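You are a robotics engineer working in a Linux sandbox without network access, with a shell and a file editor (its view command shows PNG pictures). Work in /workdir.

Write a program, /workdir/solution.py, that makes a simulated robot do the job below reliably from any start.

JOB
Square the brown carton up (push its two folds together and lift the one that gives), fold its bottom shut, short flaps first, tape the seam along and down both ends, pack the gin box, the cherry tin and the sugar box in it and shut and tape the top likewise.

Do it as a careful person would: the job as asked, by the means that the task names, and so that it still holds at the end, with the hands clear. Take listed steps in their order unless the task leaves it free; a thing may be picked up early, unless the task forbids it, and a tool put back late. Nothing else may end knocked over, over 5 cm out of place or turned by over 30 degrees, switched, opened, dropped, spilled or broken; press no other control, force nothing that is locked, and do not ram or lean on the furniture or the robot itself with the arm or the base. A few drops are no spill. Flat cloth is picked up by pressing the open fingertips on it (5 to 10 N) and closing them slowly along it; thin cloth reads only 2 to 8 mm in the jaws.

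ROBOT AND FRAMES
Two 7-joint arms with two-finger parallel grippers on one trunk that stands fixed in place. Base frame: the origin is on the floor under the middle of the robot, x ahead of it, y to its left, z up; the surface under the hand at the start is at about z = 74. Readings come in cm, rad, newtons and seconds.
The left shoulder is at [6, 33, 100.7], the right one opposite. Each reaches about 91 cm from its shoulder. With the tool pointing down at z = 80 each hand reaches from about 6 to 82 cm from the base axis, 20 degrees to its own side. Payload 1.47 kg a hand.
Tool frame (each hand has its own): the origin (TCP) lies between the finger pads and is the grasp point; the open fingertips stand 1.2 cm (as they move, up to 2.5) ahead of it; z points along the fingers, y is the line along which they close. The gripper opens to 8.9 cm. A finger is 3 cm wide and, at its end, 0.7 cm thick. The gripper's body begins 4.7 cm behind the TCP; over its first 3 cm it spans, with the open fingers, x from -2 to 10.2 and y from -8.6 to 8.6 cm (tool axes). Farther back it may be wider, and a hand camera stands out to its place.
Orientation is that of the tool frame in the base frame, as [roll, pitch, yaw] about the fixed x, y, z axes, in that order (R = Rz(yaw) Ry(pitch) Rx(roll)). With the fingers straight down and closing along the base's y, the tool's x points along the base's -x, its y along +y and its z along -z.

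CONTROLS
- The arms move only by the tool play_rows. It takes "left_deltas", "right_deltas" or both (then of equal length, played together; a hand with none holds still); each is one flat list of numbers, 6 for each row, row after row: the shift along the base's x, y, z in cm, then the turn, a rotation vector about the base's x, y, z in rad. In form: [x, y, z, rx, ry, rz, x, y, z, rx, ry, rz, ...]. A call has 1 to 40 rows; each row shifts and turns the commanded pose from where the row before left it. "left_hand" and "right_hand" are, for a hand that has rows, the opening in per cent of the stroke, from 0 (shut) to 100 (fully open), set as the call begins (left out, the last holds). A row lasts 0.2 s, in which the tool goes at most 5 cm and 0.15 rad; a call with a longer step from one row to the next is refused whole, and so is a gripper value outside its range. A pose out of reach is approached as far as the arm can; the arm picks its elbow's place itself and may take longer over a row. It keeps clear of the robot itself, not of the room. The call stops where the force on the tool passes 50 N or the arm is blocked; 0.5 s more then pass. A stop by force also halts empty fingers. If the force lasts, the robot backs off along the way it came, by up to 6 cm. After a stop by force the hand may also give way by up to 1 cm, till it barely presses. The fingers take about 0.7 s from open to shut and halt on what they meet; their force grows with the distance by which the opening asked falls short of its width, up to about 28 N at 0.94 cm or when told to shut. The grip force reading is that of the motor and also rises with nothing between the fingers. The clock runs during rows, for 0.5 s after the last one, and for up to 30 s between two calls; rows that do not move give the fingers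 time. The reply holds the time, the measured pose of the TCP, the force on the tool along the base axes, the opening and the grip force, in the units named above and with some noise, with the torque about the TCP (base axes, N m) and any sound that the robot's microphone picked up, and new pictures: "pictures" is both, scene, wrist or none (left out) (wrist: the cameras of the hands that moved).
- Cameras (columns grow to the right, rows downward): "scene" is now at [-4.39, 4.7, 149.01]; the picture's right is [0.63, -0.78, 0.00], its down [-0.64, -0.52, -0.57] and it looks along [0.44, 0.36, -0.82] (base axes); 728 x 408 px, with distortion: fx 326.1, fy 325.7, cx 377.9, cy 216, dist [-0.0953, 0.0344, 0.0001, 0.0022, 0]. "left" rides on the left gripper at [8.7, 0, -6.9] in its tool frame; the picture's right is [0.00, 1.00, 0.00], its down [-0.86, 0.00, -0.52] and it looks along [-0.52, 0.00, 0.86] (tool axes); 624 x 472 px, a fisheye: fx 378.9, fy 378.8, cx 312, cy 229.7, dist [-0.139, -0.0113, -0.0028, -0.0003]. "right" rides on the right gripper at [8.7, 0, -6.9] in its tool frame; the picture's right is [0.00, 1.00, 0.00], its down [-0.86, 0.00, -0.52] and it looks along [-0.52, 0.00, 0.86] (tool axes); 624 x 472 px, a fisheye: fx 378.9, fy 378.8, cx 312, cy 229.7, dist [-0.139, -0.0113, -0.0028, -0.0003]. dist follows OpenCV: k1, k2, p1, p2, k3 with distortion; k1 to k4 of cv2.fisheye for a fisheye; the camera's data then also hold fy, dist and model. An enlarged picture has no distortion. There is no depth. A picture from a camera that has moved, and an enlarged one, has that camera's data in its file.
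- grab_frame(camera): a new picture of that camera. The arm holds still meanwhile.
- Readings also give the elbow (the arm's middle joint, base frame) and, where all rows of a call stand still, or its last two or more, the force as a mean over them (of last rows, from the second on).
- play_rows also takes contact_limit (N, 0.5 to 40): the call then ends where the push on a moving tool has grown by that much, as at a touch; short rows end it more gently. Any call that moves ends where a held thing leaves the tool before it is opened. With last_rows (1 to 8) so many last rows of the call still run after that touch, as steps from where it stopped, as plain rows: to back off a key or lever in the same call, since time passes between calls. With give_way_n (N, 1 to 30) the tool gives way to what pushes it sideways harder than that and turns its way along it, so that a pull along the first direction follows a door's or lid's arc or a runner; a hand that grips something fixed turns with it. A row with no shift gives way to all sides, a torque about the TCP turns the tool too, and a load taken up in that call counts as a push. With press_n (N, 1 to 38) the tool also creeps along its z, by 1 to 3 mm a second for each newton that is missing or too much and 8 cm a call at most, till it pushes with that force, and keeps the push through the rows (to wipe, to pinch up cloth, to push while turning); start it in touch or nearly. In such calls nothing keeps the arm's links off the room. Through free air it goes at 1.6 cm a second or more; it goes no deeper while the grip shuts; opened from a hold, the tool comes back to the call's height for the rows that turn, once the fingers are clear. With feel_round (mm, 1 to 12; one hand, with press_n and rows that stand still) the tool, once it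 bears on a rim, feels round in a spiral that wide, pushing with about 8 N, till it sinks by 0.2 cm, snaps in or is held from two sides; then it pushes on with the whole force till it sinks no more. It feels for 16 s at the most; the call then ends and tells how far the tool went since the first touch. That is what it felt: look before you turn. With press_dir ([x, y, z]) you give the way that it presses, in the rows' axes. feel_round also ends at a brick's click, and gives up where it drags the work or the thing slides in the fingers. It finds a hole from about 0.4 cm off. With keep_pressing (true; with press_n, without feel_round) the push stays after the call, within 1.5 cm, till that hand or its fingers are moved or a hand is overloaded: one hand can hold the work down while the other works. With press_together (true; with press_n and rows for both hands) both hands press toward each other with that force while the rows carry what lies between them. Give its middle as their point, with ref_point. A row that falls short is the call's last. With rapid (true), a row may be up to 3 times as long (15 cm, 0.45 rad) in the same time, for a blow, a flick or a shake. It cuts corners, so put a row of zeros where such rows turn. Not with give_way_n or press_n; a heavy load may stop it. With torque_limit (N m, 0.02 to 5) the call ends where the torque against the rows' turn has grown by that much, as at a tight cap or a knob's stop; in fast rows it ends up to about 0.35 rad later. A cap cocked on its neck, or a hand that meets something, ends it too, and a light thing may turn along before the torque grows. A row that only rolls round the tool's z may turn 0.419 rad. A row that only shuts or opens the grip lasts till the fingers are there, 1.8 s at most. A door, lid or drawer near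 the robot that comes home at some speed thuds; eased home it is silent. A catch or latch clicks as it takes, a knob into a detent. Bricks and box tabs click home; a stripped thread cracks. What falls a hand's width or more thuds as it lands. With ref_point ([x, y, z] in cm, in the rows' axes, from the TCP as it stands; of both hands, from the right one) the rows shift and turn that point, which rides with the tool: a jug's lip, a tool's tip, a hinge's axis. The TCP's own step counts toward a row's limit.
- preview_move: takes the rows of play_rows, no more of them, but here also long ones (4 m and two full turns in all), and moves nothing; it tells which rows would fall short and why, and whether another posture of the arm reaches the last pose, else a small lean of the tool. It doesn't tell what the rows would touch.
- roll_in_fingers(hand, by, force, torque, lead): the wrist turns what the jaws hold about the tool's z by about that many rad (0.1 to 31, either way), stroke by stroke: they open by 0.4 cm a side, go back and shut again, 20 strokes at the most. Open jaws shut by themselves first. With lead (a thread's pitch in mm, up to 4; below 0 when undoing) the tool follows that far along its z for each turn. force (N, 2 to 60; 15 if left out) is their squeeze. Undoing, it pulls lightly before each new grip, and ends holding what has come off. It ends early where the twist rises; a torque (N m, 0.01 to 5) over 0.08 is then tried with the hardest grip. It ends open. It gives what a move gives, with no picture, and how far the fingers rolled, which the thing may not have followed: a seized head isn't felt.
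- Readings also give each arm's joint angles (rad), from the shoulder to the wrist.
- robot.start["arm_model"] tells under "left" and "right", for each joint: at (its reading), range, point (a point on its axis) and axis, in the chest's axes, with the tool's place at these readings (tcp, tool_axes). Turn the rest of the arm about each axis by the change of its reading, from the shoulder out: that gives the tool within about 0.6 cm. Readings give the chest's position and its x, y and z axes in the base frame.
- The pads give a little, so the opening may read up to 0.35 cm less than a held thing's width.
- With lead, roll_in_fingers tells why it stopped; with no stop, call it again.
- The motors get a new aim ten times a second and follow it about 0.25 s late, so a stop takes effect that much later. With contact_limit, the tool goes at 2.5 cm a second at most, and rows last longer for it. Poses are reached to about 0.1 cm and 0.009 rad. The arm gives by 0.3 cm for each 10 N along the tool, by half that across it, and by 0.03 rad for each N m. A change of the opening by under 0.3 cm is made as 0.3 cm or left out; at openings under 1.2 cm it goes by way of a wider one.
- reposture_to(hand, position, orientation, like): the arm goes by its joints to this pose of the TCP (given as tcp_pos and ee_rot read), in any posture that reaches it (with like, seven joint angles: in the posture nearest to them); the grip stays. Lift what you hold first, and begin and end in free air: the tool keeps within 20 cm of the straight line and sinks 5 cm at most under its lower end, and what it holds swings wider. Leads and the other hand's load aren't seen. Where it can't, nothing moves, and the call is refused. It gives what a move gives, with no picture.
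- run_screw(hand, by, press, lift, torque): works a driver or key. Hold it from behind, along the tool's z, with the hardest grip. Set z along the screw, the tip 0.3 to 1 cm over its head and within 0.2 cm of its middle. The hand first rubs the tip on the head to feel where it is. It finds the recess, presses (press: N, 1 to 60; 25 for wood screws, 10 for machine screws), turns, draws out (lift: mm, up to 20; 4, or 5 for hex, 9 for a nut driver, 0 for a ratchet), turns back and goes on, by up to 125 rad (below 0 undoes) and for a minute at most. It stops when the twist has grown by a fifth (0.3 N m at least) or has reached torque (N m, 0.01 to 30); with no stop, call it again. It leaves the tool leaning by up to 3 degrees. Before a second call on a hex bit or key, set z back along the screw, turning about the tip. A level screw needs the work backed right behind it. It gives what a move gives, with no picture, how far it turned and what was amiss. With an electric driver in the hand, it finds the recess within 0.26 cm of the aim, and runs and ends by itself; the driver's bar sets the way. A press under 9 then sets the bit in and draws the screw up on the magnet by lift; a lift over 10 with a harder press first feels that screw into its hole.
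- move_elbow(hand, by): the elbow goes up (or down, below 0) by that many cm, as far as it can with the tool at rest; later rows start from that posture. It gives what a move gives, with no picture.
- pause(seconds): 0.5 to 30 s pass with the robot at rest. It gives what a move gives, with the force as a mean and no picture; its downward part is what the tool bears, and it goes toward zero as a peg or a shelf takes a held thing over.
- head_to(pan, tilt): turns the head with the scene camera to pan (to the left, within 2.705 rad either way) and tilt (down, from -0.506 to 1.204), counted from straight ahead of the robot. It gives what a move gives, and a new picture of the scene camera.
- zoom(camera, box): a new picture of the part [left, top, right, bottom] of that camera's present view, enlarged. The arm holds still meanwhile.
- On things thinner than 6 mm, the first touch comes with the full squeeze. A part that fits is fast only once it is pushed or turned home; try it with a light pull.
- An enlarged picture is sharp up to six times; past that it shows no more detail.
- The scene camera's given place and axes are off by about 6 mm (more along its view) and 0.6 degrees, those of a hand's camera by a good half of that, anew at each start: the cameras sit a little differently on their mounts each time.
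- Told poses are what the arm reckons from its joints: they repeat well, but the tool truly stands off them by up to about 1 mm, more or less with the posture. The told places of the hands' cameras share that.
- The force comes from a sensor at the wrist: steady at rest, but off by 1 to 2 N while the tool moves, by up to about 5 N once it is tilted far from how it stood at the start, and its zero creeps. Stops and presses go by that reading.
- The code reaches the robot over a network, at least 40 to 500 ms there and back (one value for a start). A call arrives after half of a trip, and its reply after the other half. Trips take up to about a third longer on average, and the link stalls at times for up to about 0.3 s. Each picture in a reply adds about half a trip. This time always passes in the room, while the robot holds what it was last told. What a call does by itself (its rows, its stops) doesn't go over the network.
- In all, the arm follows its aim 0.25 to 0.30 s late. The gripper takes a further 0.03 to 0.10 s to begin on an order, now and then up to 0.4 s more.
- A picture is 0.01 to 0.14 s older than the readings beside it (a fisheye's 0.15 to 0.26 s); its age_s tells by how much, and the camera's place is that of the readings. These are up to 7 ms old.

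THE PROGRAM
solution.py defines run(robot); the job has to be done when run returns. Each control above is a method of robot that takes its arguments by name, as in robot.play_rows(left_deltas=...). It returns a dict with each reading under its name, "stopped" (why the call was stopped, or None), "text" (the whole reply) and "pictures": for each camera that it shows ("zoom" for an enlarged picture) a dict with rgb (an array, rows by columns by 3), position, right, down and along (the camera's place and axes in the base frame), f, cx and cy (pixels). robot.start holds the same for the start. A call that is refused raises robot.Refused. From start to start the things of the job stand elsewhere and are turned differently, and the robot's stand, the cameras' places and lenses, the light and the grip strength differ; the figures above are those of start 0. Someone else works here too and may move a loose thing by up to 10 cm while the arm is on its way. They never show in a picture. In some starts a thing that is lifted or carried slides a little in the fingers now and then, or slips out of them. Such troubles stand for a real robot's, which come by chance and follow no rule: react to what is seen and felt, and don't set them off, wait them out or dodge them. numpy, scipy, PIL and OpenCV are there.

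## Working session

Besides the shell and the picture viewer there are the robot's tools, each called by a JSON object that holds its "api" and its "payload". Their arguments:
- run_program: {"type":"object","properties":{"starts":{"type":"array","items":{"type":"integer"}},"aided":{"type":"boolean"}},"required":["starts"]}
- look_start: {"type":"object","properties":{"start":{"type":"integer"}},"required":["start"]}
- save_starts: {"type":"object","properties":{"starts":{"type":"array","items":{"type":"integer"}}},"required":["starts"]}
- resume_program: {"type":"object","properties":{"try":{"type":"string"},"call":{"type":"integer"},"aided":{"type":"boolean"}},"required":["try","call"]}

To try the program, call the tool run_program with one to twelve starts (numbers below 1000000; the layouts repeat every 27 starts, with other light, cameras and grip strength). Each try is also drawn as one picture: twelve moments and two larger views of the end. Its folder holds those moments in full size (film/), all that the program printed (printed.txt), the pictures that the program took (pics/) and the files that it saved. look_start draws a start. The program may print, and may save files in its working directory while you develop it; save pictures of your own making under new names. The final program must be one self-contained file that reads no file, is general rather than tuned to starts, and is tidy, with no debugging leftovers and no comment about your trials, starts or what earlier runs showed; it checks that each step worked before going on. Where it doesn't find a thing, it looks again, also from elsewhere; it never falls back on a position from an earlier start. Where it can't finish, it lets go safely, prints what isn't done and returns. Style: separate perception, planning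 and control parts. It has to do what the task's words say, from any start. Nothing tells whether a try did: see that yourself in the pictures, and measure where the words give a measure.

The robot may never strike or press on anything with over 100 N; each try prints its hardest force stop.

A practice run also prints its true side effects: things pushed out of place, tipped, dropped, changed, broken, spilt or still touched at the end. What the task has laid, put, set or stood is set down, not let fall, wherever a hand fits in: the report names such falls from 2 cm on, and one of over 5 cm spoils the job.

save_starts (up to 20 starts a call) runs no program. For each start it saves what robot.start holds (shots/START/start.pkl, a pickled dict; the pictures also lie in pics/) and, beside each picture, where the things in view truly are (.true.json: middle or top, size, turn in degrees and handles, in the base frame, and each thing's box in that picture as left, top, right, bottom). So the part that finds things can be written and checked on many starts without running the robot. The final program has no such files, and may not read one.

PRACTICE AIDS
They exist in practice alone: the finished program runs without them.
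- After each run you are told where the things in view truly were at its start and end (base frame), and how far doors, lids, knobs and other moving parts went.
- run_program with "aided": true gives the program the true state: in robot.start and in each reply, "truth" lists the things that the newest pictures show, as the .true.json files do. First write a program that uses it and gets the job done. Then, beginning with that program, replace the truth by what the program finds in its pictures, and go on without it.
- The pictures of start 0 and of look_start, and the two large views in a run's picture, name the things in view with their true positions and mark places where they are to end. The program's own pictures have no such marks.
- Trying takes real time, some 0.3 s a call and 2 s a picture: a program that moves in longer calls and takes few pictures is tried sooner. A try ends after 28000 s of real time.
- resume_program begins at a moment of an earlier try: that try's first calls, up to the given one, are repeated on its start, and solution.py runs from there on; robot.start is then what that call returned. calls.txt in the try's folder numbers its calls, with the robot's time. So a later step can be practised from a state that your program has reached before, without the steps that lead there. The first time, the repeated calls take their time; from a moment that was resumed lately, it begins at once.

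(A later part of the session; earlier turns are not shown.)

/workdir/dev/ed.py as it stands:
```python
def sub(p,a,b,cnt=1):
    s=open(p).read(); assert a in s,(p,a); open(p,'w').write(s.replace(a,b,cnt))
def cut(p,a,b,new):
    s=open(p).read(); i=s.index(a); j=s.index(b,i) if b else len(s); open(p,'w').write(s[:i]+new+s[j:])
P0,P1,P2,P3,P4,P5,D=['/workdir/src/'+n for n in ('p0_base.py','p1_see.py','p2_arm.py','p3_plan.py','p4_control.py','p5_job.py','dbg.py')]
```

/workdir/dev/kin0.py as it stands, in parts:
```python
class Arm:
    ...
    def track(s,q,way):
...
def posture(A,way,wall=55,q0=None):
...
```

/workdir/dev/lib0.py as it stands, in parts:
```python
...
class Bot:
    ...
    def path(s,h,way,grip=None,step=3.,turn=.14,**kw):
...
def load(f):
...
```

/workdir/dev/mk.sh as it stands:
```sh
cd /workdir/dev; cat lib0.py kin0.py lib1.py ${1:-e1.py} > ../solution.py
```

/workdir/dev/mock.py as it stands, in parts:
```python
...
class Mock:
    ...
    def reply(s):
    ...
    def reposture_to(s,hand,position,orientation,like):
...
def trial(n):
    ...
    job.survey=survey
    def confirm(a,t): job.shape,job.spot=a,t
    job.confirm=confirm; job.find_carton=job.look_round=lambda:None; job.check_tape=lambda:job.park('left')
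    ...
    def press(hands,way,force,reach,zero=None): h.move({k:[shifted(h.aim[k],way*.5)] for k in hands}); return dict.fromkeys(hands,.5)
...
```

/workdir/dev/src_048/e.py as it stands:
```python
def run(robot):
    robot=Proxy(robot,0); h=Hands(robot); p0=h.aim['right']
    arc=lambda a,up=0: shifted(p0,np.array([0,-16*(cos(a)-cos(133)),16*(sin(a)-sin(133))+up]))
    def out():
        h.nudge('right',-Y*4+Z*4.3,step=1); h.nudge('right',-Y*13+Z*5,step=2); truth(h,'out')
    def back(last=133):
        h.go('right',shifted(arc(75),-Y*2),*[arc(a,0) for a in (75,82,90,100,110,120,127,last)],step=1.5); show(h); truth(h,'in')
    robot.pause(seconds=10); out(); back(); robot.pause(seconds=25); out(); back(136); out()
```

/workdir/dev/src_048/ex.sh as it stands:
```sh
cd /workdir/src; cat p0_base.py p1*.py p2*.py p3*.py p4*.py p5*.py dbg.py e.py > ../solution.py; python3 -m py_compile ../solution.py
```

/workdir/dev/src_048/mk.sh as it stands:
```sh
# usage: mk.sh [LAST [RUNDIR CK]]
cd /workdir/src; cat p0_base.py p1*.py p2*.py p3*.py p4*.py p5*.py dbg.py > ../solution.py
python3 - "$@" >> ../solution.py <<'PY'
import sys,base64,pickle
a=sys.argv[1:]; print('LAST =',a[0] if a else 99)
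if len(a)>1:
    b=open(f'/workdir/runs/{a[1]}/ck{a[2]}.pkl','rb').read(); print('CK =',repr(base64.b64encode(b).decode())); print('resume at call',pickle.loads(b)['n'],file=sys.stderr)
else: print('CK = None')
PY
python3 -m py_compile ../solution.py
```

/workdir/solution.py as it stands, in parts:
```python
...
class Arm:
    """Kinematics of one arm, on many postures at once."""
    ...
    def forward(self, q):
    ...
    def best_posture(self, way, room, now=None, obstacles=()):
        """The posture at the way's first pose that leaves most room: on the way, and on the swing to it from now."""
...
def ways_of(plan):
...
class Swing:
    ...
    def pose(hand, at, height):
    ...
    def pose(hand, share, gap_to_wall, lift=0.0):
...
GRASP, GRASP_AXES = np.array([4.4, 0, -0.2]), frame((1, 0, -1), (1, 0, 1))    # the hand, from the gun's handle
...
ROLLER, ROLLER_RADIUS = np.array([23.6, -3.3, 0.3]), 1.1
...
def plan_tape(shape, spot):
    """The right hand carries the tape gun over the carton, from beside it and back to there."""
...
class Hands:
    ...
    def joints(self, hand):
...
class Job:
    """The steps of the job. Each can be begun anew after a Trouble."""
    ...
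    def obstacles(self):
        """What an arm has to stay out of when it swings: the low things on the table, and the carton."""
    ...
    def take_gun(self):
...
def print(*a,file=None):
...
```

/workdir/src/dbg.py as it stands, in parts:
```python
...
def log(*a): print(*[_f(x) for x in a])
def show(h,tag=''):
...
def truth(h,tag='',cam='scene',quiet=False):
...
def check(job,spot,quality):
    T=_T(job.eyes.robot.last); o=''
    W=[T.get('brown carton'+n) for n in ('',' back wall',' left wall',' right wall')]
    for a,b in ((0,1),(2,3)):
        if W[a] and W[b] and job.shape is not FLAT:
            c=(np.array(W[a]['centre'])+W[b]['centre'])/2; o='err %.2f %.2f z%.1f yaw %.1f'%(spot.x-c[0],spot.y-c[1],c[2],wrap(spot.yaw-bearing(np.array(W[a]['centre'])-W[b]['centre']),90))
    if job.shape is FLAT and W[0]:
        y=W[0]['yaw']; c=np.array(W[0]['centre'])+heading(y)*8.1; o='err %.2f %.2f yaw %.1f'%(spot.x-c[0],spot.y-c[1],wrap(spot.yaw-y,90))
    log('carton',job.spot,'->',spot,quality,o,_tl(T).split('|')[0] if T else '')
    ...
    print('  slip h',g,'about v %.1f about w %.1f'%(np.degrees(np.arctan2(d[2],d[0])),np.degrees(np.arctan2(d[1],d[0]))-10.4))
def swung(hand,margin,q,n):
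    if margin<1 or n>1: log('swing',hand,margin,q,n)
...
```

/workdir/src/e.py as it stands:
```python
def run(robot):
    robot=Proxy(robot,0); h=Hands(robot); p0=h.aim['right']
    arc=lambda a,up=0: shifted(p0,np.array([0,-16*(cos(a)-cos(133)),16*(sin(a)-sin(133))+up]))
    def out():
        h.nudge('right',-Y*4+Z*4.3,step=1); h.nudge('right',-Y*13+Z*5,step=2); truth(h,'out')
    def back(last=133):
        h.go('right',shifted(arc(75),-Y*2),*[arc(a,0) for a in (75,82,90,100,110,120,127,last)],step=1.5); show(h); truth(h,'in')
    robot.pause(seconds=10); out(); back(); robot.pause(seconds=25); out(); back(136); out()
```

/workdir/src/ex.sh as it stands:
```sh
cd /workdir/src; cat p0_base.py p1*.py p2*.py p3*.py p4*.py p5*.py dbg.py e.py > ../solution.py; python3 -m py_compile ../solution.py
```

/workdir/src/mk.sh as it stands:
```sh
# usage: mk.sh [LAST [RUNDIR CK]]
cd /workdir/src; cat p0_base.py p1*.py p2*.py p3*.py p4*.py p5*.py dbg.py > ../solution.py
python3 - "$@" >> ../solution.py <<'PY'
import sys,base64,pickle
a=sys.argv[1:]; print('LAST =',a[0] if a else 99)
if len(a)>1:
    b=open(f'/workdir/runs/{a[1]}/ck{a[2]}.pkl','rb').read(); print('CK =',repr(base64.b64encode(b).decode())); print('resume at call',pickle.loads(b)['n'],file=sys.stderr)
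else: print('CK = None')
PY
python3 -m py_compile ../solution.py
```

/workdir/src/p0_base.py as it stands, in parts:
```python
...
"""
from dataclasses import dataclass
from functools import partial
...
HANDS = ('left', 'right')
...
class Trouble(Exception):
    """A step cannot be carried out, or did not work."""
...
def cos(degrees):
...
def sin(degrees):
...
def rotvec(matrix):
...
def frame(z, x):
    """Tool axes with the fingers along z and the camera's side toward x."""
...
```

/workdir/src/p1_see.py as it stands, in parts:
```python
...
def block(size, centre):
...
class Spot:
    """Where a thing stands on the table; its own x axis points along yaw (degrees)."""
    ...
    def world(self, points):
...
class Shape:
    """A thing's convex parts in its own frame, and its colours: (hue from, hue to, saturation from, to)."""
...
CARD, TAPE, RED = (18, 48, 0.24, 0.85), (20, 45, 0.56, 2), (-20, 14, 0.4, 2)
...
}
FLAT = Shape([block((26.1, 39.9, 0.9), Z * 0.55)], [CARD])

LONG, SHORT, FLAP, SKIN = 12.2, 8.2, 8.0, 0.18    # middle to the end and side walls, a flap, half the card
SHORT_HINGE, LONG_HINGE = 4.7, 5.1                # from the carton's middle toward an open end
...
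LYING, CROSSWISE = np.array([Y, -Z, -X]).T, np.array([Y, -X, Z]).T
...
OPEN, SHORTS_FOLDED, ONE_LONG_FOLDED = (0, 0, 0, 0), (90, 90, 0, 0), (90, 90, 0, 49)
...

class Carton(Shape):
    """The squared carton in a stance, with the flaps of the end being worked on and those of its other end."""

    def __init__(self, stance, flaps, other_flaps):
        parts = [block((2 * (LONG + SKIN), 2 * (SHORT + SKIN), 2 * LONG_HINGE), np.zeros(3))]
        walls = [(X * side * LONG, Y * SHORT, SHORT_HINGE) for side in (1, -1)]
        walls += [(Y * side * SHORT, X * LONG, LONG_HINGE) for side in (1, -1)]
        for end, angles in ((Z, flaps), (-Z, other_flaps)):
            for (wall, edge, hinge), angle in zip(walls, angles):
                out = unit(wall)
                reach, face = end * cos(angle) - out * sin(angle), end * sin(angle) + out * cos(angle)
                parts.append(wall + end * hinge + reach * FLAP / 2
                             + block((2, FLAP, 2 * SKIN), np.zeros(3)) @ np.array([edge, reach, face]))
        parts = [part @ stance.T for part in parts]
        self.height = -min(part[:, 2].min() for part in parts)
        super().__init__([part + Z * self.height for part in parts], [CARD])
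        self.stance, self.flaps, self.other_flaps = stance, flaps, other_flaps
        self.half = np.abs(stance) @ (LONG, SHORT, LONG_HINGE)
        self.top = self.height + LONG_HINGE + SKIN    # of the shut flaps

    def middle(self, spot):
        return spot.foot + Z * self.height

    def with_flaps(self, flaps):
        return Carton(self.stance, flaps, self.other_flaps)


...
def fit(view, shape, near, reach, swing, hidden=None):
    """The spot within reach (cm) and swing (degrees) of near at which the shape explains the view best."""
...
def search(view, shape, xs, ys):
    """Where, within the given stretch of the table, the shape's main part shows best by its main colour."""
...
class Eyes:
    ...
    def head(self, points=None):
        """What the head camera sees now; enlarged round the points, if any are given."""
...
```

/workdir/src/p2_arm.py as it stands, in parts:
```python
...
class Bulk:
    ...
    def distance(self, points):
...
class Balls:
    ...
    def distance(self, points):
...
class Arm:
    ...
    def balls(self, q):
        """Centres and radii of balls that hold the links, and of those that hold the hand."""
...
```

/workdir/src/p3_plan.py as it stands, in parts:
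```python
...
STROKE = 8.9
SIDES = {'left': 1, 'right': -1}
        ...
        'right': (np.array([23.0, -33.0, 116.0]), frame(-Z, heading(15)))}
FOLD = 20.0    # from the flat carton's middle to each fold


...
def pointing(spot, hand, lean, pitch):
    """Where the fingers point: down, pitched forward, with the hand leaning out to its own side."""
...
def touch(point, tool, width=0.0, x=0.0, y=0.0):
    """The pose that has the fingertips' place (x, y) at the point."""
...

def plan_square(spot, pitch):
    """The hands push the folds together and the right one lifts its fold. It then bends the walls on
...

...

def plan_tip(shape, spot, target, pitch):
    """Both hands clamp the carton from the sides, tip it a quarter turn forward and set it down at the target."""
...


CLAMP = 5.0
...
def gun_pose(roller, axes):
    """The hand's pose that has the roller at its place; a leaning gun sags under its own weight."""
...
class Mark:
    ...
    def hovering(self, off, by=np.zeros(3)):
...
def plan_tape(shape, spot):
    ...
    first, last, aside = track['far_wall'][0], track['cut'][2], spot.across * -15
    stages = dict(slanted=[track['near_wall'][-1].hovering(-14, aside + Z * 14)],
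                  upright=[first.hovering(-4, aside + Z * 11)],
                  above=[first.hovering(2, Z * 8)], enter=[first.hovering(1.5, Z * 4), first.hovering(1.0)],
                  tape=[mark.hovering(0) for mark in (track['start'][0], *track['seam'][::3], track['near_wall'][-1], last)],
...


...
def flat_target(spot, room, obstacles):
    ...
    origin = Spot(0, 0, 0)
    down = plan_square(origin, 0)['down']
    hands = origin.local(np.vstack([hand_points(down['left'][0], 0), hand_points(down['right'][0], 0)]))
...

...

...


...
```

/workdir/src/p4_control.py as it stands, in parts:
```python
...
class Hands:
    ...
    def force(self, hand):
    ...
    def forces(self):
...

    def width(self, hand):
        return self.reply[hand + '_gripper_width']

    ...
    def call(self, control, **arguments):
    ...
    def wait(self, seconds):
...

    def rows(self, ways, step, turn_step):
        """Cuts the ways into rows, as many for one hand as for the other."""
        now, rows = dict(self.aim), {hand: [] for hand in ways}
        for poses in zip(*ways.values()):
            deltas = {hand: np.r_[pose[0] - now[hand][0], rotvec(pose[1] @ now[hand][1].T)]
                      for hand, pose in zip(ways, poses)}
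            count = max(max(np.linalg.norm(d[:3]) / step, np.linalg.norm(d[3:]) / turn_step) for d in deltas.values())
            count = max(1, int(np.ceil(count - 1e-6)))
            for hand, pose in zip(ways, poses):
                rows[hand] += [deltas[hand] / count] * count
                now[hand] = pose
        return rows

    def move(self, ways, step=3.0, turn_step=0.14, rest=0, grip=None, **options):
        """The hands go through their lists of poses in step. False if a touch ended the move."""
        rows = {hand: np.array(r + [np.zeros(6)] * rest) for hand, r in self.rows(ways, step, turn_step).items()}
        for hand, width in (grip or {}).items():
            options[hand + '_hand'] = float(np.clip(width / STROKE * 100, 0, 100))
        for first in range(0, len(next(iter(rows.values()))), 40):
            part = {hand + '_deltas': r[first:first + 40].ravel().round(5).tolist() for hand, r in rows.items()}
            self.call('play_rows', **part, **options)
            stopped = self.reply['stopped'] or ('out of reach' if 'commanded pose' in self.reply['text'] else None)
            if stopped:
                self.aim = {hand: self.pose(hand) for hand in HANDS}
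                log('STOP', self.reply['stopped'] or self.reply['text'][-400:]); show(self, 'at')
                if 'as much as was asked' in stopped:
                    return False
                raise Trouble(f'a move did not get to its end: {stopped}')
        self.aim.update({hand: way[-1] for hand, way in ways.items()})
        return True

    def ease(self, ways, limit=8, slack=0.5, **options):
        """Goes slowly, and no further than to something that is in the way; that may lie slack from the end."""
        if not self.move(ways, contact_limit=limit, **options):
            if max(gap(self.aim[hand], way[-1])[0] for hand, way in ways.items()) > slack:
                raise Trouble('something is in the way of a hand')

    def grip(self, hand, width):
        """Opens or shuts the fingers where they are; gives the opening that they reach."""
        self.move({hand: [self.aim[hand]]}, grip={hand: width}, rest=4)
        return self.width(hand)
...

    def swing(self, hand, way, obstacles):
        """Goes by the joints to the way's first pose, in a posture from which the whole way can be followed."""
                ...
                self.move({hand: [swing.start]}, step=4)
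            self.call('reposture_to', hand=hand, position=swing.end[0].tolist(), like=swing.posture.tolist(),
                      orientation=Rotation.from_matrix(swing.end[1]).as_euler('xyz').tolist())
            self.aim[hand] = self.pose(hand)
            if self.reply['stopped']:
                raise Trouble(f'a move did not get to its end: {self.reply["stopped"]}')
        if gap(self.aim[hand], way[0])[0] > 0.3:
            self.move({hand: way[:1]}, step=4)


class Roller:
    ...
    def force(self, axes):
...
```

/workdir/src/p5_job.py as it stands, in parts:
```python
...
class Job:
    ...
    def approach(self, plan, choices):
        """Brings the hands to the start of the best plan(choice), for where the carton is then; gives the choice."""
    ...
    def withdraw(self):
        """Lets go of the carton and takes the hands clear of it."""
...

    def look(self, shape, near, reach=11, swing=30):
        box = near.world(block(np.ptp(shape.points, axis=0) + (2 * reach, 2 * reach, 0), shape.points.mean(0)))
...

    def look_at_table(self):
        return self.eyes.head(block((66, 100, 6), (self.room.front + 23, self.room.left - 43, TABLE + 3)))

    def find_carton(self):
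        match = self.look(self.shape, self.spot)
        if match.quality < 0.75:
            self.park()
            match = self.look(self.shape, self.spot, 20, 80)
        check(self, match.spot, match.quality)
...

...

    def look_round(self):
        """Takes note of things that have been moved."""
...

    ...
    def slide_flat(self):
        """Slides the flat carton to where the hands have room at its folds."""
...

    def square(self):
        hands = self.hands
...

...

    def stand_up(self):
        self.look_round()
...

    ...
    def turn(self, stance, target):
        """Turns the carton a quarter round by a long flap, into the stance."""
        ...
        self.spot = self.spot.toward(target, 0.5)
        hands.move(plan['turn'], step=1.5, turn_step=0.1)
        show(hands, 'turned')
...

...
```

```bash
cd /workdir; rm -f src/e.py src/ex.sh; cat > dev/exp1.py <<'EOF'

def _tape(self):
    hands=self.hands; r=hands.robot
    self.take_gun()
    plan=plan_tape(self.shape,self.spot); way=ways_of(plan)['right']
    print('The joints',hands.joints('right'),hands.aim['right'][0])
    def prev(tag,way):
        rows=hands.rows(dict(right=way),400,3)['right']
        try: print('The',tag); t=r.preview_move(right_deltas=np.array(rows).ravel().round(4).tolist())['text']; builtins.print(t[:700])
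        except r.Refused as e: print('The refused',e)
    prev('slanted',way[:1]); prev('upright',way[1:2]); prev('all',way)
    def rep(tag,pose,like=None):
        kw={} if like is None else dict(like=like.tolist())
        try:
            hands.reply=r.reposture_to(hand='right',position=pose[0].tolist(),orientation=Rotation.from_matrix(pose[1]).as_euler('xyz').tolist(),**kw); hands.aim['right']=hands.pose('right'); print('The rep',tag,'ok',pose[0],hands.joints('right'),like); return True
        except r.Refused as e: print('The rep',tag,pose[0],like,e)
    arm=hands.arms['right']
    q=arm.best_posture(way,self.room,hands.joints('right'),self.obstacles())[2]
    rep('slanted like',way[0],q) or rep('slanted',way[0])
    q=arm.best_posture(way[1:],self.room,hands.joints('right'),self.obstacles())[2]
    rep('upright like',way[1],q) or rep('upright',way[1])
    prev('rest',way[2:]); prev('back to slanted',way[:1])
    r.grab_frame(camera='scene')
    raise RuntimeError
Job.tape=_tape
EOF
sh src/mk.sh 6 049_start22 5; cat dev/exp1.py >> solution.py; python3 -c "
import pickle;s=pickle.load(open('shots/0/start.pkl','rb'));print(s['arm_model']['right']['range'])"
```

```text
[[-3.05433, 3.05433], [-2.02458, 2.05949], [-3.05433, 3.05433], [-0.05236, 3.15905], [-3.05433, 3.05433], [-1.65806, 3.10669], [-3.05433, 3.05433]]resume at call 104
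```

{"api": "resume_program", "payload": {"try": "049_start22", "call": 104, "aided": true}}

```text
start 22: the program ran to its end; ended at 232 s after 24 calls; force stops 0; side effects: kit taper is still touched; picture: runs/050_start22/film.png
truly, at the start (base frame, cm): gin box middle [81.8, 39.1, 75.7], turned 148.0 degrees; brown carton inside top [60.3, 8.8, 82.3], turned -113.0 degrees; cherry tin middle [69.3, 29.3, 76.0], turned -41.0 degrees; sugar box middle [57.8, 37.4, 75.7], turned 75.0 degrees; brown carton back bottom flap middle [49.9, -4.2, 75.1], turned to 0.0 degrees (shut 90.0, open 0.0); brown carton right bottom flap middle [48.7, -8.1, 74.5], turned to -0.0 degrees (shut 90.0, open 0.0); brown carton back wall middle [58.3, -7.7, 75.1], turned to 178.0 degrees (shut 90.0, open 0.0); brown carton front bottom flap middle [56.0, 10.5, 74.2], turned to 0.0 degrees (shut 90.0, open 0.0); brown carton left bottom flap middle [57.9, 14.1, 74.8], turned to 0.0 degrees (shut 90.0, open 0.0); brown carton back top flap middle [66.8, -11.2, 75.1], turned to 0.0 degrees (shut 90.0, open 0.0); brown carton left wall middle [66.0, 10.8, 74.8], turned to 2.0 degrees (shut 90.0, open 0.0); brown carton front top flap middle [72.9, 3.6, 74.2], turned to 0.0 degrees (shut 90.0, open 0.0); brown carton left top flap middle [74.1, 7.4, 74.8], turned to 0.0 degrees (shut 90.0, open 0.0); red tape gun middle [72.5, -25.6, 76.9], turned 15.0 degrees
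truly, at the end (base frame, cm): brown carton middle [53.4, -4.3, 87.1], turned -4.0 degrees; gin box middle [81.8, 39.1, 75.7], turned 148.0 degrees; brown carton inside top [53.9, 3.9, 91.6], turned -4.0 degrees; cherry tin middle [69.3, 29.3, 76.0], turned -41.0 degrees; sugar box middle [57.8, 37.4, 75.7], turned 75.0 degrees; red tape gun middle [66.3, -11.4, 112.7], turned 4.0 degrees; brown carton back bottom flap middle [54.8, 9.0, 94.9], turned to 48.0 degrees (shut 90.0, open 0.0); brown carton front bottom flap middle [53.5, -1.3, 94.9], turned to 48.1 degrees (shut 90.0, open 0.0); brown carton right bottom flap middle [62.3, 3.5, 91.8], turned to 89.8 degrees (shut 90.0, open 0.0); brown carton left bottom flap middle [46.1, 4.2, 91.9], turned to 88.7 degrees (shut 90.0, open 0.0); brown carton back wall middle [55.0, 12.0, 87.1], turned to 92.4 degrees (shut 90.0, open 0.0); brown carton right wall middle [66.4, 3.1, 87.1], turned to 87.6 degrees (shut 90.0, open 0.0); brown carton left wall middle [42.0, 4.6, 87.1], turned to 87.6 degrees (shut 90.0, open 0.0); brown carton back top flap middle [55.0, 11.9, 78.0], turned to 0.9 degrees (shut 90.0, open 0.0); brown carton right top flap middle [66.4, 3.1, 78.4], turned to -0.0 degrees (shut 90.0, open 0.0); brown carton left top flap middle [42.0, 4.6, 78.4], turned to 0.0 degrees (shut 90.0, open 0.0)
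truly, parts that move: brown carton back bottom flap turns from 90 (shut) to 0 (open) degrees: 0 at the start, 0 to 90.3 on the way, 48 at the end; brown carton right bottom flap turns from 90 (shut) to 0 (open) degrees: -0 at the start, -0 to 151.9 on the way, 89.8 at the end; brown carton back wall turns from 90 (shut) to 0 (open) degrees: 178 at the start, 45 to 178 on the way, 92.4 at the end; brown carton front bottom flap turns from 90 (shut) to 0 (open) degrees: 0 at the start, 0 to 90.3 on the way, 48.1 at the end; brown carton left bottom flap turns from 90 (shut) to 0 (open) degrees: 0 at the start, 0 to 149.5 on the way, 88.7 at the end; brown carton back top flap turns from 90 (shut) to 0 (open) degrees: 0 at the start, 0 to 1 on the way, 0.9 at the end; brown carton left wall turns from 90 (shut) to 0 (open) degrees: 2 at the start, 2 to 135 on the way, 87.6 at the end; brown carton front top flap turns from 90 (shut) to 0 (open) degrees: 0 at the start, 0 to 0.6 on the way, 0.3 at the end
The joints [-0.18 -0.15  0.34  2.44  1.03  0.13 -1.07] [ 58.31 -28.73  98.7 ]
The slanted
every row is in reach
The upright
every row is in reach
The all
every row is in reach
The rep slanted like [ 41.84  -9.87 116.26] [ 0.54 -0.79  0.01  2.62  0.88  0.36  1.12] it found no way there; nothing moved
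The rep slanted ok [ 41.84  -9.87 116.26] [-0.4  -1.    0.54  2.55  1.49  1.01  0.8 ] None
The rep upright like ok [ 64.01 -11.36 117.45] [0.02 0.27 0.1  1.35 0.75 1.32 1.58] [0.04 0.27 0.08 1.35 0.75 1.32 1.59]
The rest
every row is in reach
The back to slanted
every row is in reach
FAILED in 6 _tape
END after 6 _tape call 128 real 42
```

```bash
cd /workdir; sh src/mk.sh; cat > /tmp/t1.py <<'EOF'
import sys; sys.path.insert(0,'/workdir')
from solution import *
import builtins; print=builtins.print
s=pickle.load(open('/workdir/shots/22/start.pkl','rb')); a=Arm(s,'right')
q0=np.array([-0.18,-0.15,0.34,2.44,1.03,0.13,-1.07])
for q1 in ([0.54,-0.79,0.01,2.62,0.88,0.36,1.12],[-0.4,-1.,0.54,2.55,1.49,1.01,0.8]):
    q=q0+(np.array(q1)-q0)*np.linspace(0,1,9)[:,None]
    p,R,pts,ax=a.forward(q)
    for i in range(9): print(p[i],'elbow',pts[i,3],'wrist',pts[i,4],'roller',p[i]+R[i]@GRASP_AXES.T@(ROLLER-GRASP))
    print()
print(a.points,a.axes)
EOF
python3 /tmp/t1.py
```

```text
[ 58.28 -28.66  98.38] elbow [  6.85 -31.4  130.41] wrist [ 37.33 -27.44 113.44] roller [ 77.67 -26.79  98.7 ]
[ 57.16 -25.68 100.99] elbow [  4.38 -31.33 130.38] wrist [ 35.58 -26.   115.16] roller [ 76.64 -26.08 101.14]
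[ 55.72 -22.8  103.53] elbow [  1.93 -31.7  130.16] wrist [ 33.66 -24.8  116.8 ] roller [ 75.05 -25.23 102.84]
[ 53.98 -20.07 105.97] elbow [ -0.44 -32.49 129.75] wrist [ 31.62 -23.86 118.33] roller [ 72.92 -24.1  103.79]
[ 51.95 -17.52 108.3 ] elbow [ -2.65 -33.69 129.17] wrist [ 29.51 -23.22 119.73] roller [ 70.28 -22.57 104.02]
[ 49.68 -15.18 110.5 ] elbow [ -4.64 -35.26 128.4 ] wrist [ 27.37 -22.87 120.99] roller [ 67.13 -20.52 103.67]
[ 47.19 -13.09 112.55] elbow [ -6.34 -37.18 127.46] wrist [ 25.25 -22.81 122.08] roller [ 63.44 -17.89 102.93]
[ 44.53 -11.26 114.45] elbow [ -7.7  -39.37 126.34] wrist [ 23.21 -23.04 123.01] roller [ 59.16 -14.7  102.04]
[ 41.73  -9.7  116.17] elbow [ -8.68 -41.79 125.05] wrist [ 21.29 -23.54 123.76] roller [ 54.23 -11.05 101.28]

[ 58.28 -28.66  98.38] elbow [  6.85 -31.4  130.41] wrist [ 37.33 -27.44 113.44] roller [ 77.67 -26.79  98.7 ]
[ 56.91 -26.81 101.31] elbow [  3.79 -30.64 130.29] wrist [ 35.69 -27.23 116.01] roller [ 76.38 -27.57 101.1 ]
[ 55.34 -24.77 104.14] elbow [  0.8  -29.73 129.82] wrist [ 33.86 -26.91 118.32] roller [ 74.55 -27.66 102.63]
[ 53.55 -22.56 106.83] elbow [ -2.07 -28.67 129.01] wrist [ 31.89 -26.45 120.33] roller [ 72.24 -26.9  103.42]
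[ 51.56 -20.21 109.33] elbow [ -4.78 -27.47 127.87] wrist [ 29.81 -25.86 122.04] roller [ 69.5  -25.24 103.62]
[ 49.38 -17.74 111.58] elbow [ -7.31 -26.18 126.42] wrist [ 27.67 -25.15 123.44] roller [ 66.36 -22.69 103.39]
[ 47.02 -15.18 113.54] elbow [ -9.6  -24.79 124.66] wrist [ 25.51 -24.31 124.52] roller [ 62.8  -19.37 102.89]
[ 44.52 -12.56 115.13] elbow [-11.64 -23.36 122.62] wrist [ 23.38 -23.35 125.28] roller [ 58.82 -15.46 102.21]
[ 41.91  -9.9  116.33] elbow [-13.39 -21.9  120.32] wrist [ 21.3  -22.3  125.72] roller [ 54.42 -11.16 101.44]

[[  6.03 -33.03 100.7 ]
 [  6.03 -33.03 100.7 ]
 [  8.61 -32.04 129.87]
 [ 12.74 -28.83 129.4 ]
 [ 40.29  -7.43 125.39]
 [ 40.29  -7.43 125.39]
 [ 46.26  -2.73 115.69]] [[ 0.    0.    1.  ]
 [-0.36  0.93  0.  ]
 [ 0.09  0.03  1.  ]
 [-0.61  0.79  0.03]
 [ 0.74  0.58 -0.33]
 [-0.62  0.79 -0.  ]
 [-0.   -0.   -1.  ]]
```

View /workdir/runs/050_start22/film.png

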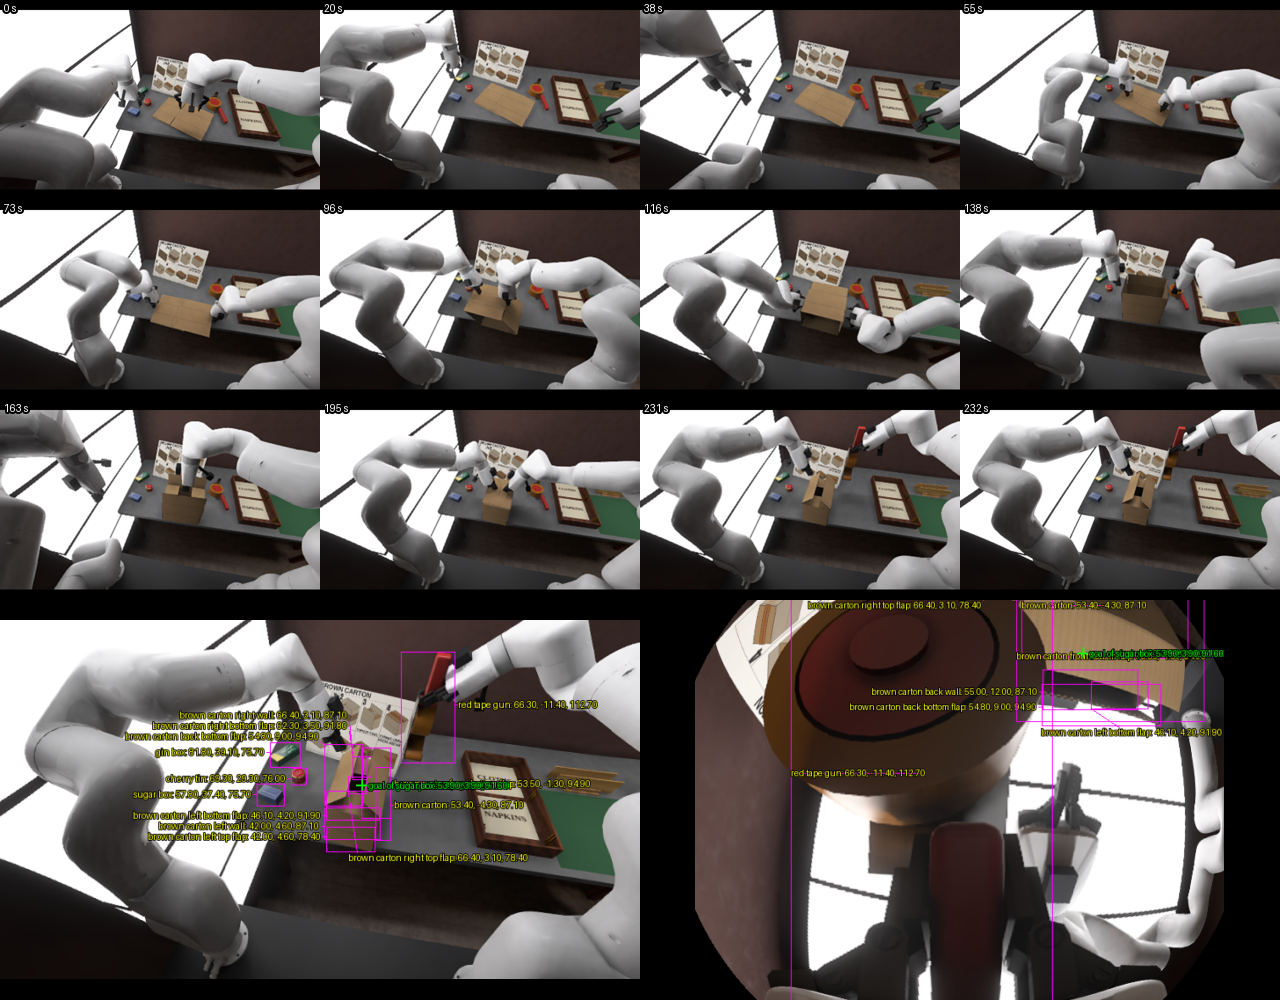

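```bash
cd /workdir; cat > /tmp/e1.py <<'EOF'
exec(open('/workdir/dev/ed.py').read())
sub(P0,"from dataclasses import dataclass","import re\nfrom dataclasses import dataclass")
sub(P1,"""FLAT = Shape([block((26.1, 39.9, 0.9), Z * 0.55)], [CARD])

""","""
FOLD, WALL = 20.0, 16.0                           # from the flat carton's middle to each fold; a short wall's length
""")
sub(P1,'''class Carton(Shape):''','''class Sleeve(Shape):
    """The carton before it is square, with its short walls raised by the angle. Its spot is where it would lie flat."""

    def __init__(self, angle):
        rise = WALL * np.array([0, -cos(angle), sin(angle)])
        wall = block((26.1, 2 * FOLD - WALL, 0.35), (0, WALL / 2, 0.28))
        super().__init__([np.vstack([wall, wall + rise])], [CARD])
        self.angle = angle


FLAT = Sleeve(2)


class Carton(Shape):''')
sub(P3,"FOLD = 20.0    # from the flat carton's middle to each fold\n","")
cut(P3,"def plan_square(","def plan_tip(",'''def plan_square(shape, spot, pitch, sink=0.0):
    """The hands push the folds together and the right one lifts its fold. It then bears down on that fold, by sink,
    so that the carton cannot slide, and bends the walls on to their stop, from where they spring back to square."""
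    first = shape.angle

    def left(angle, inward, height=0.0):
        lean = max(10, angle - 54)
        tool = frame(pointing(spot, 'left', lean, 0), spot.along)
        return touch(spot.world((0, FOLD - pushed(first, angle) - inward, 0.05 + 1.2 * sin(lean) + height)), tool, y=0.6)

    def right(angle, inward, height=0.0):
        lean, radius = np.interp(angle, (50, 80), (1, -12)), WALL - sink
        tool = frame(pointing(spot, 'right', lean, 0), spot.along) @ turn(Y, pitch * min(angle / 100, 1))
        hinge = WALL - FOLD - pushed(first, angle)
        fold = spot.world((0, hinge - radius * cos(angle) + inward, 0.7 + radius * sin(angle) + height))
        return touch(fold + tool[:, 2] * 0.85, tool, y=-0.6)

    def open_by(height):
        return dict(left=[left(first, -1.2, height + 14 * sin(first) * (height > 5))], right=[right(first, -1.2, height)])

    def squeeze(angles):
        return dict(left=[left(a, squeezed(a)) for a in angles],
                    right=[right(a, squeezed(a), min(40 - a, 0) / 100) for a in angles])

    return dict(over=open_by(13), near=open_by(4.5), down=open_by(0), push=squeeze([first]),
                lift=squeeze([a for a in (6, 12, 20, 30, 40, 50, 60, 70) if a > first] + [80]),
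                leave=dict(left=[left(80, -2, 1), left(80, -5, 16)]),
                bend=dict(right=[right(a, 0, -0.4) for a in (85, 90, 100, 110, 120, 128, 136)]),
                back=dict(right=[right(a, -1, 1.2 + sink) for a in (125, 112, 100, 90)] + [right(80, -4, 7 + sink)]))


def squeezed(angle):
    """How far each hand aims past its fold."""
    return np.interp(angle, (12, 30, 40, 50, 80), (1.6, 0.8, 0.8, 0.65, 0.15))


def pushed(first, angle):
    """How far the left hand pushes the carton toward the right one while the walls rise from first to the angle."""
    return 11 * (cos(first) - cos(min(angle, 80)))


def squared_spot(shape, spot):
    return Spot(*spot.world((0, FOLD + 1 - pushed(shape.angle, 80) - 12, 0))[:2], spot.yaw)


''')
sub(P3,"plan_square(origin, 0)","plan_square(FLAT, origin, 0)")
sub(P3,"""    stages = dict(slanted=[track['near_wall'][-1].hovering(-14, aside + Z * 14)],
                  upright=[first.hovering(-4, aside + Z * 11)],
""","""    beside = first.point - first.normal * 3 + aside + Z * 12
    stages = dict(slanted=[gun_pose(beside, track['near_wall'][0].axes)], upright=[gun_pose(beside, first.axes)],
""")
cut(P4,"    def rows(self","    def ease(",'''    def rows(self, ways, step, turn_step):
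        """Cuts the ways into rows, as many for one hand as for the other; and gives the leg that each row is in."""
        now, rows, legs = dict(self.aim), {hand: [] for hand in ways}, []
        for leg, poses in enumerate(zip(*ways.values())):
            deltas = {hand: np.r_[pose[0] - now[hand][0], rotvec(pose[1] @ now[hand][1].T)]
                      for hand, pose in zip(ways, poses)}
            count = max(max(np.linalg.norm(d[:3]) / step, np.linalg.norm(d[3:]) / turn_step) for d in deltas.values())
            count = max(1, int(np.ceil(count - 1e-6)))
            legs += [leg] * count
            for hand, pose in zip(ways, poses):
                rows[hand] += [deltas[hand] / count] * count
                now[hand] = pose
        return rows, legs

    def move(self, ways, step=3.0, turn_step=0.14, rest=0, grip=None, carrying=False, **options):
        """The hands go through their lists of poses in step. False if a touch ended the move."""
        rows, legs = self.rows(ways, step, turn_step)
        rows = {hand: np.array(r + [np.zeros(6)] * rest) for hand, r in rows.items()}
        for hand, width in (grip or {}).items():
            options[hand + '_hand'] = float(np.clip(width / STROKE * 100, 0, 100))
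        for first in range(0, len(legs) + rest, 40):
            part = {hand + '_deltas': r[first:first + 40].ravel().round(5).tolist() for hand, r in rows.items()}
            self.call('play_rows', **part, **options)
            stopped = self.reply['stopped'] or ('out of reach' if 'commanded pose' in self.reply['text'] else None)
            if not stopped:
                continue
            self.aim = {hand: self.pose(hand) for hand in HANDS}
            log('STOP', self.reply['stopped'] or self.reply['text'][-400:]); show(self, 'at')
            if 'as much as was asked' in stopped:
                return False
            parted = re.search(r'row (\\d+) \\((\\w+) hand\\): the held thing left', stopped)
            if not parted or carrying or self.held[parted[2]]:
                raise Trouble(f'a move did not get to its end: {stopped}')
            # The fingers have only parted from card that they were pressing on.
            leg = legs[min(first + int(parted[1]), len(legs)) - 1]
            return self.move({hand: way[leg:] for hand, way in ways.items()}, step, turn_step, rest, **options)
        self.aim.update({hand: way[-1] for hand, way in ways.items()})
        return True

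''')
sub(P4,"""            self.call('reposture_to', hand=hand, position=swing.end[0].tolist(), like=swing.posture.tolist(),
                      orientation=Rotation.from_matrix(swing.end[1]).as_euler('xyz').tolist())
            self.aim[hand] = self.pose(hand)
            if self.reply['stopped']:
                raise Trouble(f'a move did not get to its end: {self.reply["stopped"]}')
""","""            self.reposture(hand, swing.end, swing.posture)
""")
sub(P4,'''    def swing(self, hand, way, obstacles):''','''    def reposture(self, hand, pose, posture):
        """Goes by the joints to the pose, in the posture; if the robot finds no way to that, in one of its choice."""
        goal = dict(hand=hand, position=pose[0].tolist(), orientation=Rotation.from_matrix(pose[1]).as_euler('xyz').tolist())
        try:
            self.call('reposture_to', like=posture.tolist(), **goal)
        except Trouble:
            log('The posture was refused', hand, self.joints(hand), posture)
            self.call('reposture_to', **goal)
        self.aim[hand] = self.pose(hand)
        if self.reply['stopped']:
            raise Trouble(f'a move did not get to its end: {self.reply["stopped"]}')

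    def swing(self, hand, way, obstacles):''')
cut(P5,"    def look(self","    def look_at_table",'''    def look(self, candidates, reach=11, swing=30):
        """How well each (shape, spot) fits, near that spot, to what the head camera sees."""
        points = np.vstack([spot.world(shape.points) for shape, spot in candidates])
        view = self.eyes.head(block(np.ptp(points, axis=0) + (2 * reach, 2 * reach, 0), (points.min(0) + points.max(0)) / 2))
        return [fit(view, shape, spot, reach, swing, self.hands.balls()) for shape, spot in candidates]

''')
sub(P5,"match = self.look(self.shape, self.spot)\n","[match] = self.look([(self.shape, self.spot)])\n")
sub(P5,"match = self.look(self.shape, self.spot, 20, 80)","[match] = self.look([(self.shape, self.spot)], 20, 80)")
cut(P5,"    def confirm(","    def look_round(",'''    def identify(self, candidates):
        """Takes the carton to have that one of the (shape, spot) candidates which explains the picture best."""
        matches = self.look(candidates)
        best = int(np.argmax([match.cover for match in matches]))
        log('identify', best, matches[best].spot, np.array([m.quality for m in matches]), np.array([m.cover / matches[best].cover for m in matches]))
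        self.shape, near = candidates[best]
        self.spot = matches[best].spot if matches[best].quality > 0.75 else near

    def confirm(self, after, target):
        """Makes sure that the carton has taken on the shape after, near the target."""
        self.identify([(after, target), (self.shape, self.spot)])
        if self.shape is not after:
            raise Trouble('the carton has stayed as it was')

''')
cut(P5,"    def square(self)","    def stand_up(",'''    def raise_walls(self, pitch):
        hands, plan = self.hands, plan_square(self.shape, self.spot, pitch)
        hands.move(plan['near'], grip=dict(left=0, right=0))
        hands.ease(plan['down'])
        zero = hands.forces()
        hands.move(plan['push'], step=0.5)
        show(hands, 'push')
        if hands.squeeze(self.spot.across, zero) < 6 * squeezed(self.shape.angle):
            raise Trouble('the folds are not between the hands')
        hands.move(plan['lift'], step=1.0)
        show(hands, 'lift'); truth(hands)
        plan = plan_square(self.shape, self.spot, pitch, hands.press(['right'], -Z, 14, 4.0, zero)['right'])
        show(hands, 'pressed'); truth(hands)
        hands.move(plan['leave'], step=2.0)
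        show(hands, 'leave'); truth(hands)
        hands.move(plan['bend'], step=1.0)
        show(hands, 'bend'); truth(hands)
        if (hands.force('right') - zero['right'])[2] < 5:
            raise Trouble('the fold has slipped from the finger')
        hands.wait(6)
        hands.move(plan['back'], step=2)

    def square(self):
        if self.shape is FLAT:
            self.slide_flat()
        planned_from = self.spot
        pitch = self.approach(lambda pitch: plan_square(self.shape, self.spot, pitch), (0, 6, 12, 18))
        if self.spot.distance(planned_from) > 2:
            raise Trouble('the carton was moved')
        try:
            self.raise_walls(pitch)
            self.confirm(Carton(LYING, OPEN, OPEN), squared_spot(self.shape, self.spot))
        except Trouble:
            self.withdraw()
            self.identify([(shape, self.spot) for shape in [FLAT, *map(Sleeve, range(6, 79, 3))]])
            raise

    def tip(self, after, target):
        """Tips the carton a quarter turn forward; after is its shape then."""
        hands = self.hands
        pitch = self.approach(lambda pitch: plan_tip(self.shape, self.spot, target, pitch), (60, 70, 50, 78, 42))
        rivals(self, after, target)
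        plan = plan_tip(self.shape, self.spot, target, pitch)
        hands.ease(plan['down'], grip=dict(left=CLAMP, right=CLAMP))
        zero = hands.forces()
        hands.move(plan['clamp'], step=0.5)
        show(hands, 'clamp')
        if hands.squeeze(self.spot.across, zero) < 4:
            raise Trouble('the carton is not between the hands')
        try:
            hands.move(plan['turn'], step=2, turn_step=0.1, carrying=True)
            hands.move(plan['lower'], step=0.5)
            show(hands, 'lower')
            hands.move(plan['release'], step=0.6)
            hands.move(plan['up'])
        except Trouble as trouble:
            print(f'While tipping the carton: {trouble}.')
            self.withdraw()
        self.confirm(after, target)

''')
sub(P4,'''    def width(self, hand):''','''    def squeeze(self, across, zero):
        """The lesser of the forces with which the two hands push toward each other."""
        return min((self.force(hand) - zero[hand]) @ across * SIDES[hand] for hand in HANDS)

    def width(self, hand):''')
sub(P5,"hands.move(plan['turn'], step=1.5, turn_step=0.1)","hands.move(plan['turn'], step=1.5, turn_step=0.1, carrying=True)")
sub(D,"def swung(","""def rivals(job,after,target):
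    m=job.look([(job.shape,job.spot),(after,target)]); log('rivals',m[0].quality,m[1].quality,m[1].cover/m[0].cover)
def swung(""")
sub(D,"job.shape is not FLAT:","isinstance(job.shape,Carton):")
sub(D,"if job.shape is FLAT and W[0]:","if isinstance(job.shape,Sleeve) and W[0]:")
EOF
python3 /tmp/e1.py; sh src/mk.sh; cat dev/mock.py | head -120
```

```text
import sys,pickle,time,inspect,traceback,builtins
sys.path.insert(0,'/workdir')
import solution as S
from solution import *
print=builtins.print
L=pickle.load(open('/workdir/dev/layouts.pkl','rb')); RM=pickle.load(open('/workdir/dev/rooms.pkl','rb'))
V='-v' in sys.argv
for n in 'log show truth slip goods check check_all in_hand troubled swung rolled'.split(): setattr(S,n,(lambda *a,**k:None))
if V: S.log=lambda *a: print('    ',*[S._f(x) for x in a])
S.print=lambda *a: print('   !',*a)
def why(a,q,room):
    q=q[None]; (l,r),(h,hr)=a.balls(q); e,er=np.concatenate([l,h],1),np.r_[r,hr]; lf,w=(b.distance(e)-er+.5 for b in fixtures(room))
    T=dict(win=w,leaf=lf,mast=np.hypot(e[...,0]+8,e[...,1])-er-6,table=l[...,2]-r-TABLE-6,lim=25*np.minimum(q-a.low,a.high-q),stretch=25*(q[:,3:4]-.35),upset=25*(a.forward(q)[1][:,2:]@a.load.top+.25))
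    k=min(T,key=lambda k:T[k].min()); return k+str(T[k].argmin())
class Mock:
    class Refused(Exception): pass
    def __init__(s,st):
        s.start=st; s.arms={h:Arm(st,h) for h in HANDS}; s.q={h:np.array(st[h+'_joint angles'],float) for h in HANDS}
        s.cmd={h:s.fk(h) for h in HANDS}; s.t=0; s.reset(); s.w=dict(left=8.9,right=8.9)
    def reset(s): s.m={}; s.why={}
    def low(s,k,v): s.m[k]=min(s.m.get(k,99),float(v))
    def fk(s,h): p,R,_,_=s.arms[h].forward(s.q[h][None]); return p[0],R[0]
    def note(s,h):
        a=s.arms[h]; m=a.margin(s.q[h][None],s.job.room)[0]
        if m<s.m.get(h[0],99): s.why[h[0]]=why(a,s.q[h],s.job.room)+'/'+inspect.stack()[1].function[:4]
        s.low(h[0],m)
        B={k:s.arms[k].balls(s.q[k][None]) for k in HANDS}
        c={k:np.vstack([g[0][0] for g in B[k]]) for k in HANDS}; r={k:np.concatenate([g[1] for g in B[k]]) for k in HANDS}
        D=np.linalg.norm(c['left'][:,None]-c['right'][None],axis=-1)-r['left'][:,None]-r['right'][None]
        if D.min()+2<s.m.get('arms',99): s.why['arms']='%d-%d/'%np.unravel_index(D.argmin(),D.shape)+inspect.stack()[1].function[:4]
        s.low('arms',D.min()+2)
        j=s.job; T={n:p for n,p in j.things.items() if n not in j.hands.held.values() and n not in s.busy}
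        P=hand_points(s.fk(h),s.w[h]); s.low('things',clearance(P,bulks(T))+1)
        s.low('fix',clearance(P,fixtures(j.room)))
        if j.hands.held.get(h)==GUN:
            p,R=s.fk(h); G=p+(np.vstack([SHAPES[GUN].points-Z*2.9,block((3,3,5.5),ROLLER)])-GRASP)@(R@GRASP_AXES.T).T
            s.low('gunfix',clearance(G,fixtures(j.room)))
    def reply(s):
        o=dict(stopped=None,text='heard: rip snap' if s.snap else 'heard: rip',time_s=s.t)
        for h in HANDS:
            p,R=s.fk(h); o[h+'_tcp_pos']=p; o[h+'_ee_rot']=Rotation.from_matrix(R).as_euler('xyz'); o[h+'_joint angles']=s.q[h]; o[h+'_gripper_width']=s.w[h]
        return o
    snap=False; busy=()
    def play_rows(s,**k):
        for h in HANDS:
            if h+'_hand' in k: s.w[h]=k[h+'_hand']*.089
            if s.job.hands.held[h] and h+'_hand' not in k: s.w[h]=GRIPS[s.job.hands.held[h]]
        rows={h:np.reshape(k[h+'_deltas'],(-1,6)) for h in HANDS if h+'_deltas' in k}
        for i in range(len(next(iter(rows.values())))):
            d=0.2
            for h,r in rows.items():
                assert np.linalg.norm(r[i,:3])<=5 and np.linalg.norm(r[i,3:])<=.15
                s.cmd[h]=s.cmd[h][0]+r[i,:3],Rotation.from_rotvec(r[i,3:]).as_matrix()@s.cmd[h][1]
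                q,short=s.arms[h].solve(s.cmd[h],s.q[h][None],4); s.low('jump',1.5-np.abs(q[0]-s.q[h]).max()*2); s.q[h]=q[0]; s.low('short'+h[0],1.3-short[0]); s.note(h)
                if 'contact_limit' in k: d=max(d,np.linalg.norm(r[i,:3])/2.5)
            s.t+=d
        s.t+=.8; s.snap=s.job.hands.held.get('right')==GUN and 32<np.degrees(np.arcsin((s.cmd['right'][1]@GRASP_AXES.T)[2,1]))<40 and s.cmd['right'][0][2]<TABLE+s.job.shape.top+12
        return s.reply()
    def reposture_to(s,hand,position,orientation,like):
        s.cmd[hand]=np.array(position),Rotation.from_euler('xyz',orientation).as_matrix(); q0=s.q[hand]; q1=np.array(like)
        if s.job.hands.held[hand]==GUN and '-g' in sys.argv: print('   gun',q0.round(1),q1.round(1))
        for f in np.linspace(0,1,12): s.q[hand]=q0+(q1-q0)*f; s.note(hand)
        s.t+=3.5; return s.reply()
    def pause(s,seconds): s.t+=seconds; return s.reply()
def trial(n):
    st=pickle.load(open(f'/workdir/shots/{n}/start.pkl','rb')); r=Mock(st); job=r.job=Job(r); h=job.hands
    T=L[n][1]; f=T['flat carton']
    def survey():
        job.park(); h.room=Room(RM[n][0],RM[n][1],Spot(*RM[n][2])); job.things={k:Spot(**v) for k,v in T.items() if k!='flat carton'}; job.spot=Spot(f['x'],f['y'],f['yaw']+90)
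        for hand,names in (('left',GOODS),('right',[GUN])):
            for side in (90,-90): job.swing(hand,[look_pose([middle_of(k,job.things[k]) for k in names],job.room,side,job.obstacles())])
            job.park(hand)
    job.survey=survey
    def confirm(a,t): job.shape,job.spot=a,t
    job.confirm=confirm; job.find_carton=job.look_round=lambda:None; job.check_tape=lambda:job.park('left')
    def sight(hand,name): r.busy=(name,); return True
    job.sight=sight; S.share_seen=lambda *a:1; job.eyes.wrist=lambda h:None
    h.forces=lambda:dict.fromkeys(HANDS,np.zeros(3)); h.force=lambda k:np.array([0,20*SIDES[k],20.])
    def press(hands,way,force,reach,zero=None): h.move({k:[shifted(h.aim[k],way*.5)] for k in hands}); return dict.fromkeys(hands,.5)
    h.press=press; Roller.adjust=lambda s,m:(s.run([m]),True)[1]
    def grip(hand,w):
        h.move({hand:[h.aim[hand]]},grip={hand:w},rest=4); fr=inspect.stack()[1]
        r.w[hand]=h.reply[hand+'_gripper_width']=w=w if w else {'turn':.36,'take_gun':2.2}.get(fr.function) or GRIPS[fr.frame.f_locals['name']]; return w
    h.grip=grip; h.heard=lambda s: s=='rip' or np.degrees(np.arcsin((h.aim['right'][1]@GRASP_AXES.T)[2,1]))<40
    od=job.drag
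    def drag(name,t): print('   drag',name,S._f(job.things[name]),S._f(t)); od(name,t)
    job.drag=drag
    t0=time.time(); print('start',n,'front %.0f left %.0f back %.0f'%(RM[n][0],RM[n][1],Room(0,0,Spot(*RM[n][2])).back))
    for k,step in enumerate(s for _,part in job.steps() for s in part):
        name=getattr(step,'__name__',None) or step.func.__name__+' '+step.args[0]; r.reset(); t1=time.time()
        if 'gun' not in name: r.busy=()
        if V: print('  ==',k,name)
        try: step()
        except Trouble as e: print('  ',k,name,'TROUBLE',e); break
        bad=' '.join('%s=%.1f %s'%(a,b,r.why.get(a,'')) for a,b in r.m.items() if b<(0.5 if a in('l','r','jump') else 1) and not(k==0 and b>-.5))
        if bad or V: print('  ',k,name,S._f(job.spot),bad,*(['cpu %.0f'%(time.time()-t1)] if V else []))
    print('   sim %.0f cpu %.0f'%(r.t,time.time()-t0),flush=True)
for a in sys.argv[1:]:
    if a[0]!='-': trial(int(a))
```

```bash
cd /workdir; sed -i "s/'log show truth slip/'rivals log show truth slip/" dev/mock.py; python3 dev/mock.py 22 18 2>&1 | tail -20
```

```text
start 22 front 42 left 47 back 78
   drag cherry tin (69.2 30.0 4.1) (62.2 27.2 4.1)
   drag cherry tin (62.2 27.2 4.1) (56.2 23.2 4.1)
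   drag gin box (81.8 39.7 -31.0) (66.2 31.2 -31.0)
   sim 704 cpu 14
start 18 front 18 left 58 back 66
   drag gin box (59.2 53.7 1.9) (58.5 48.5 1.9)
   10 pack gin box (45.4 16.5 0.0) fix=-0.4  l=-1.0 win17/play
   sim 675 cpu 14
```

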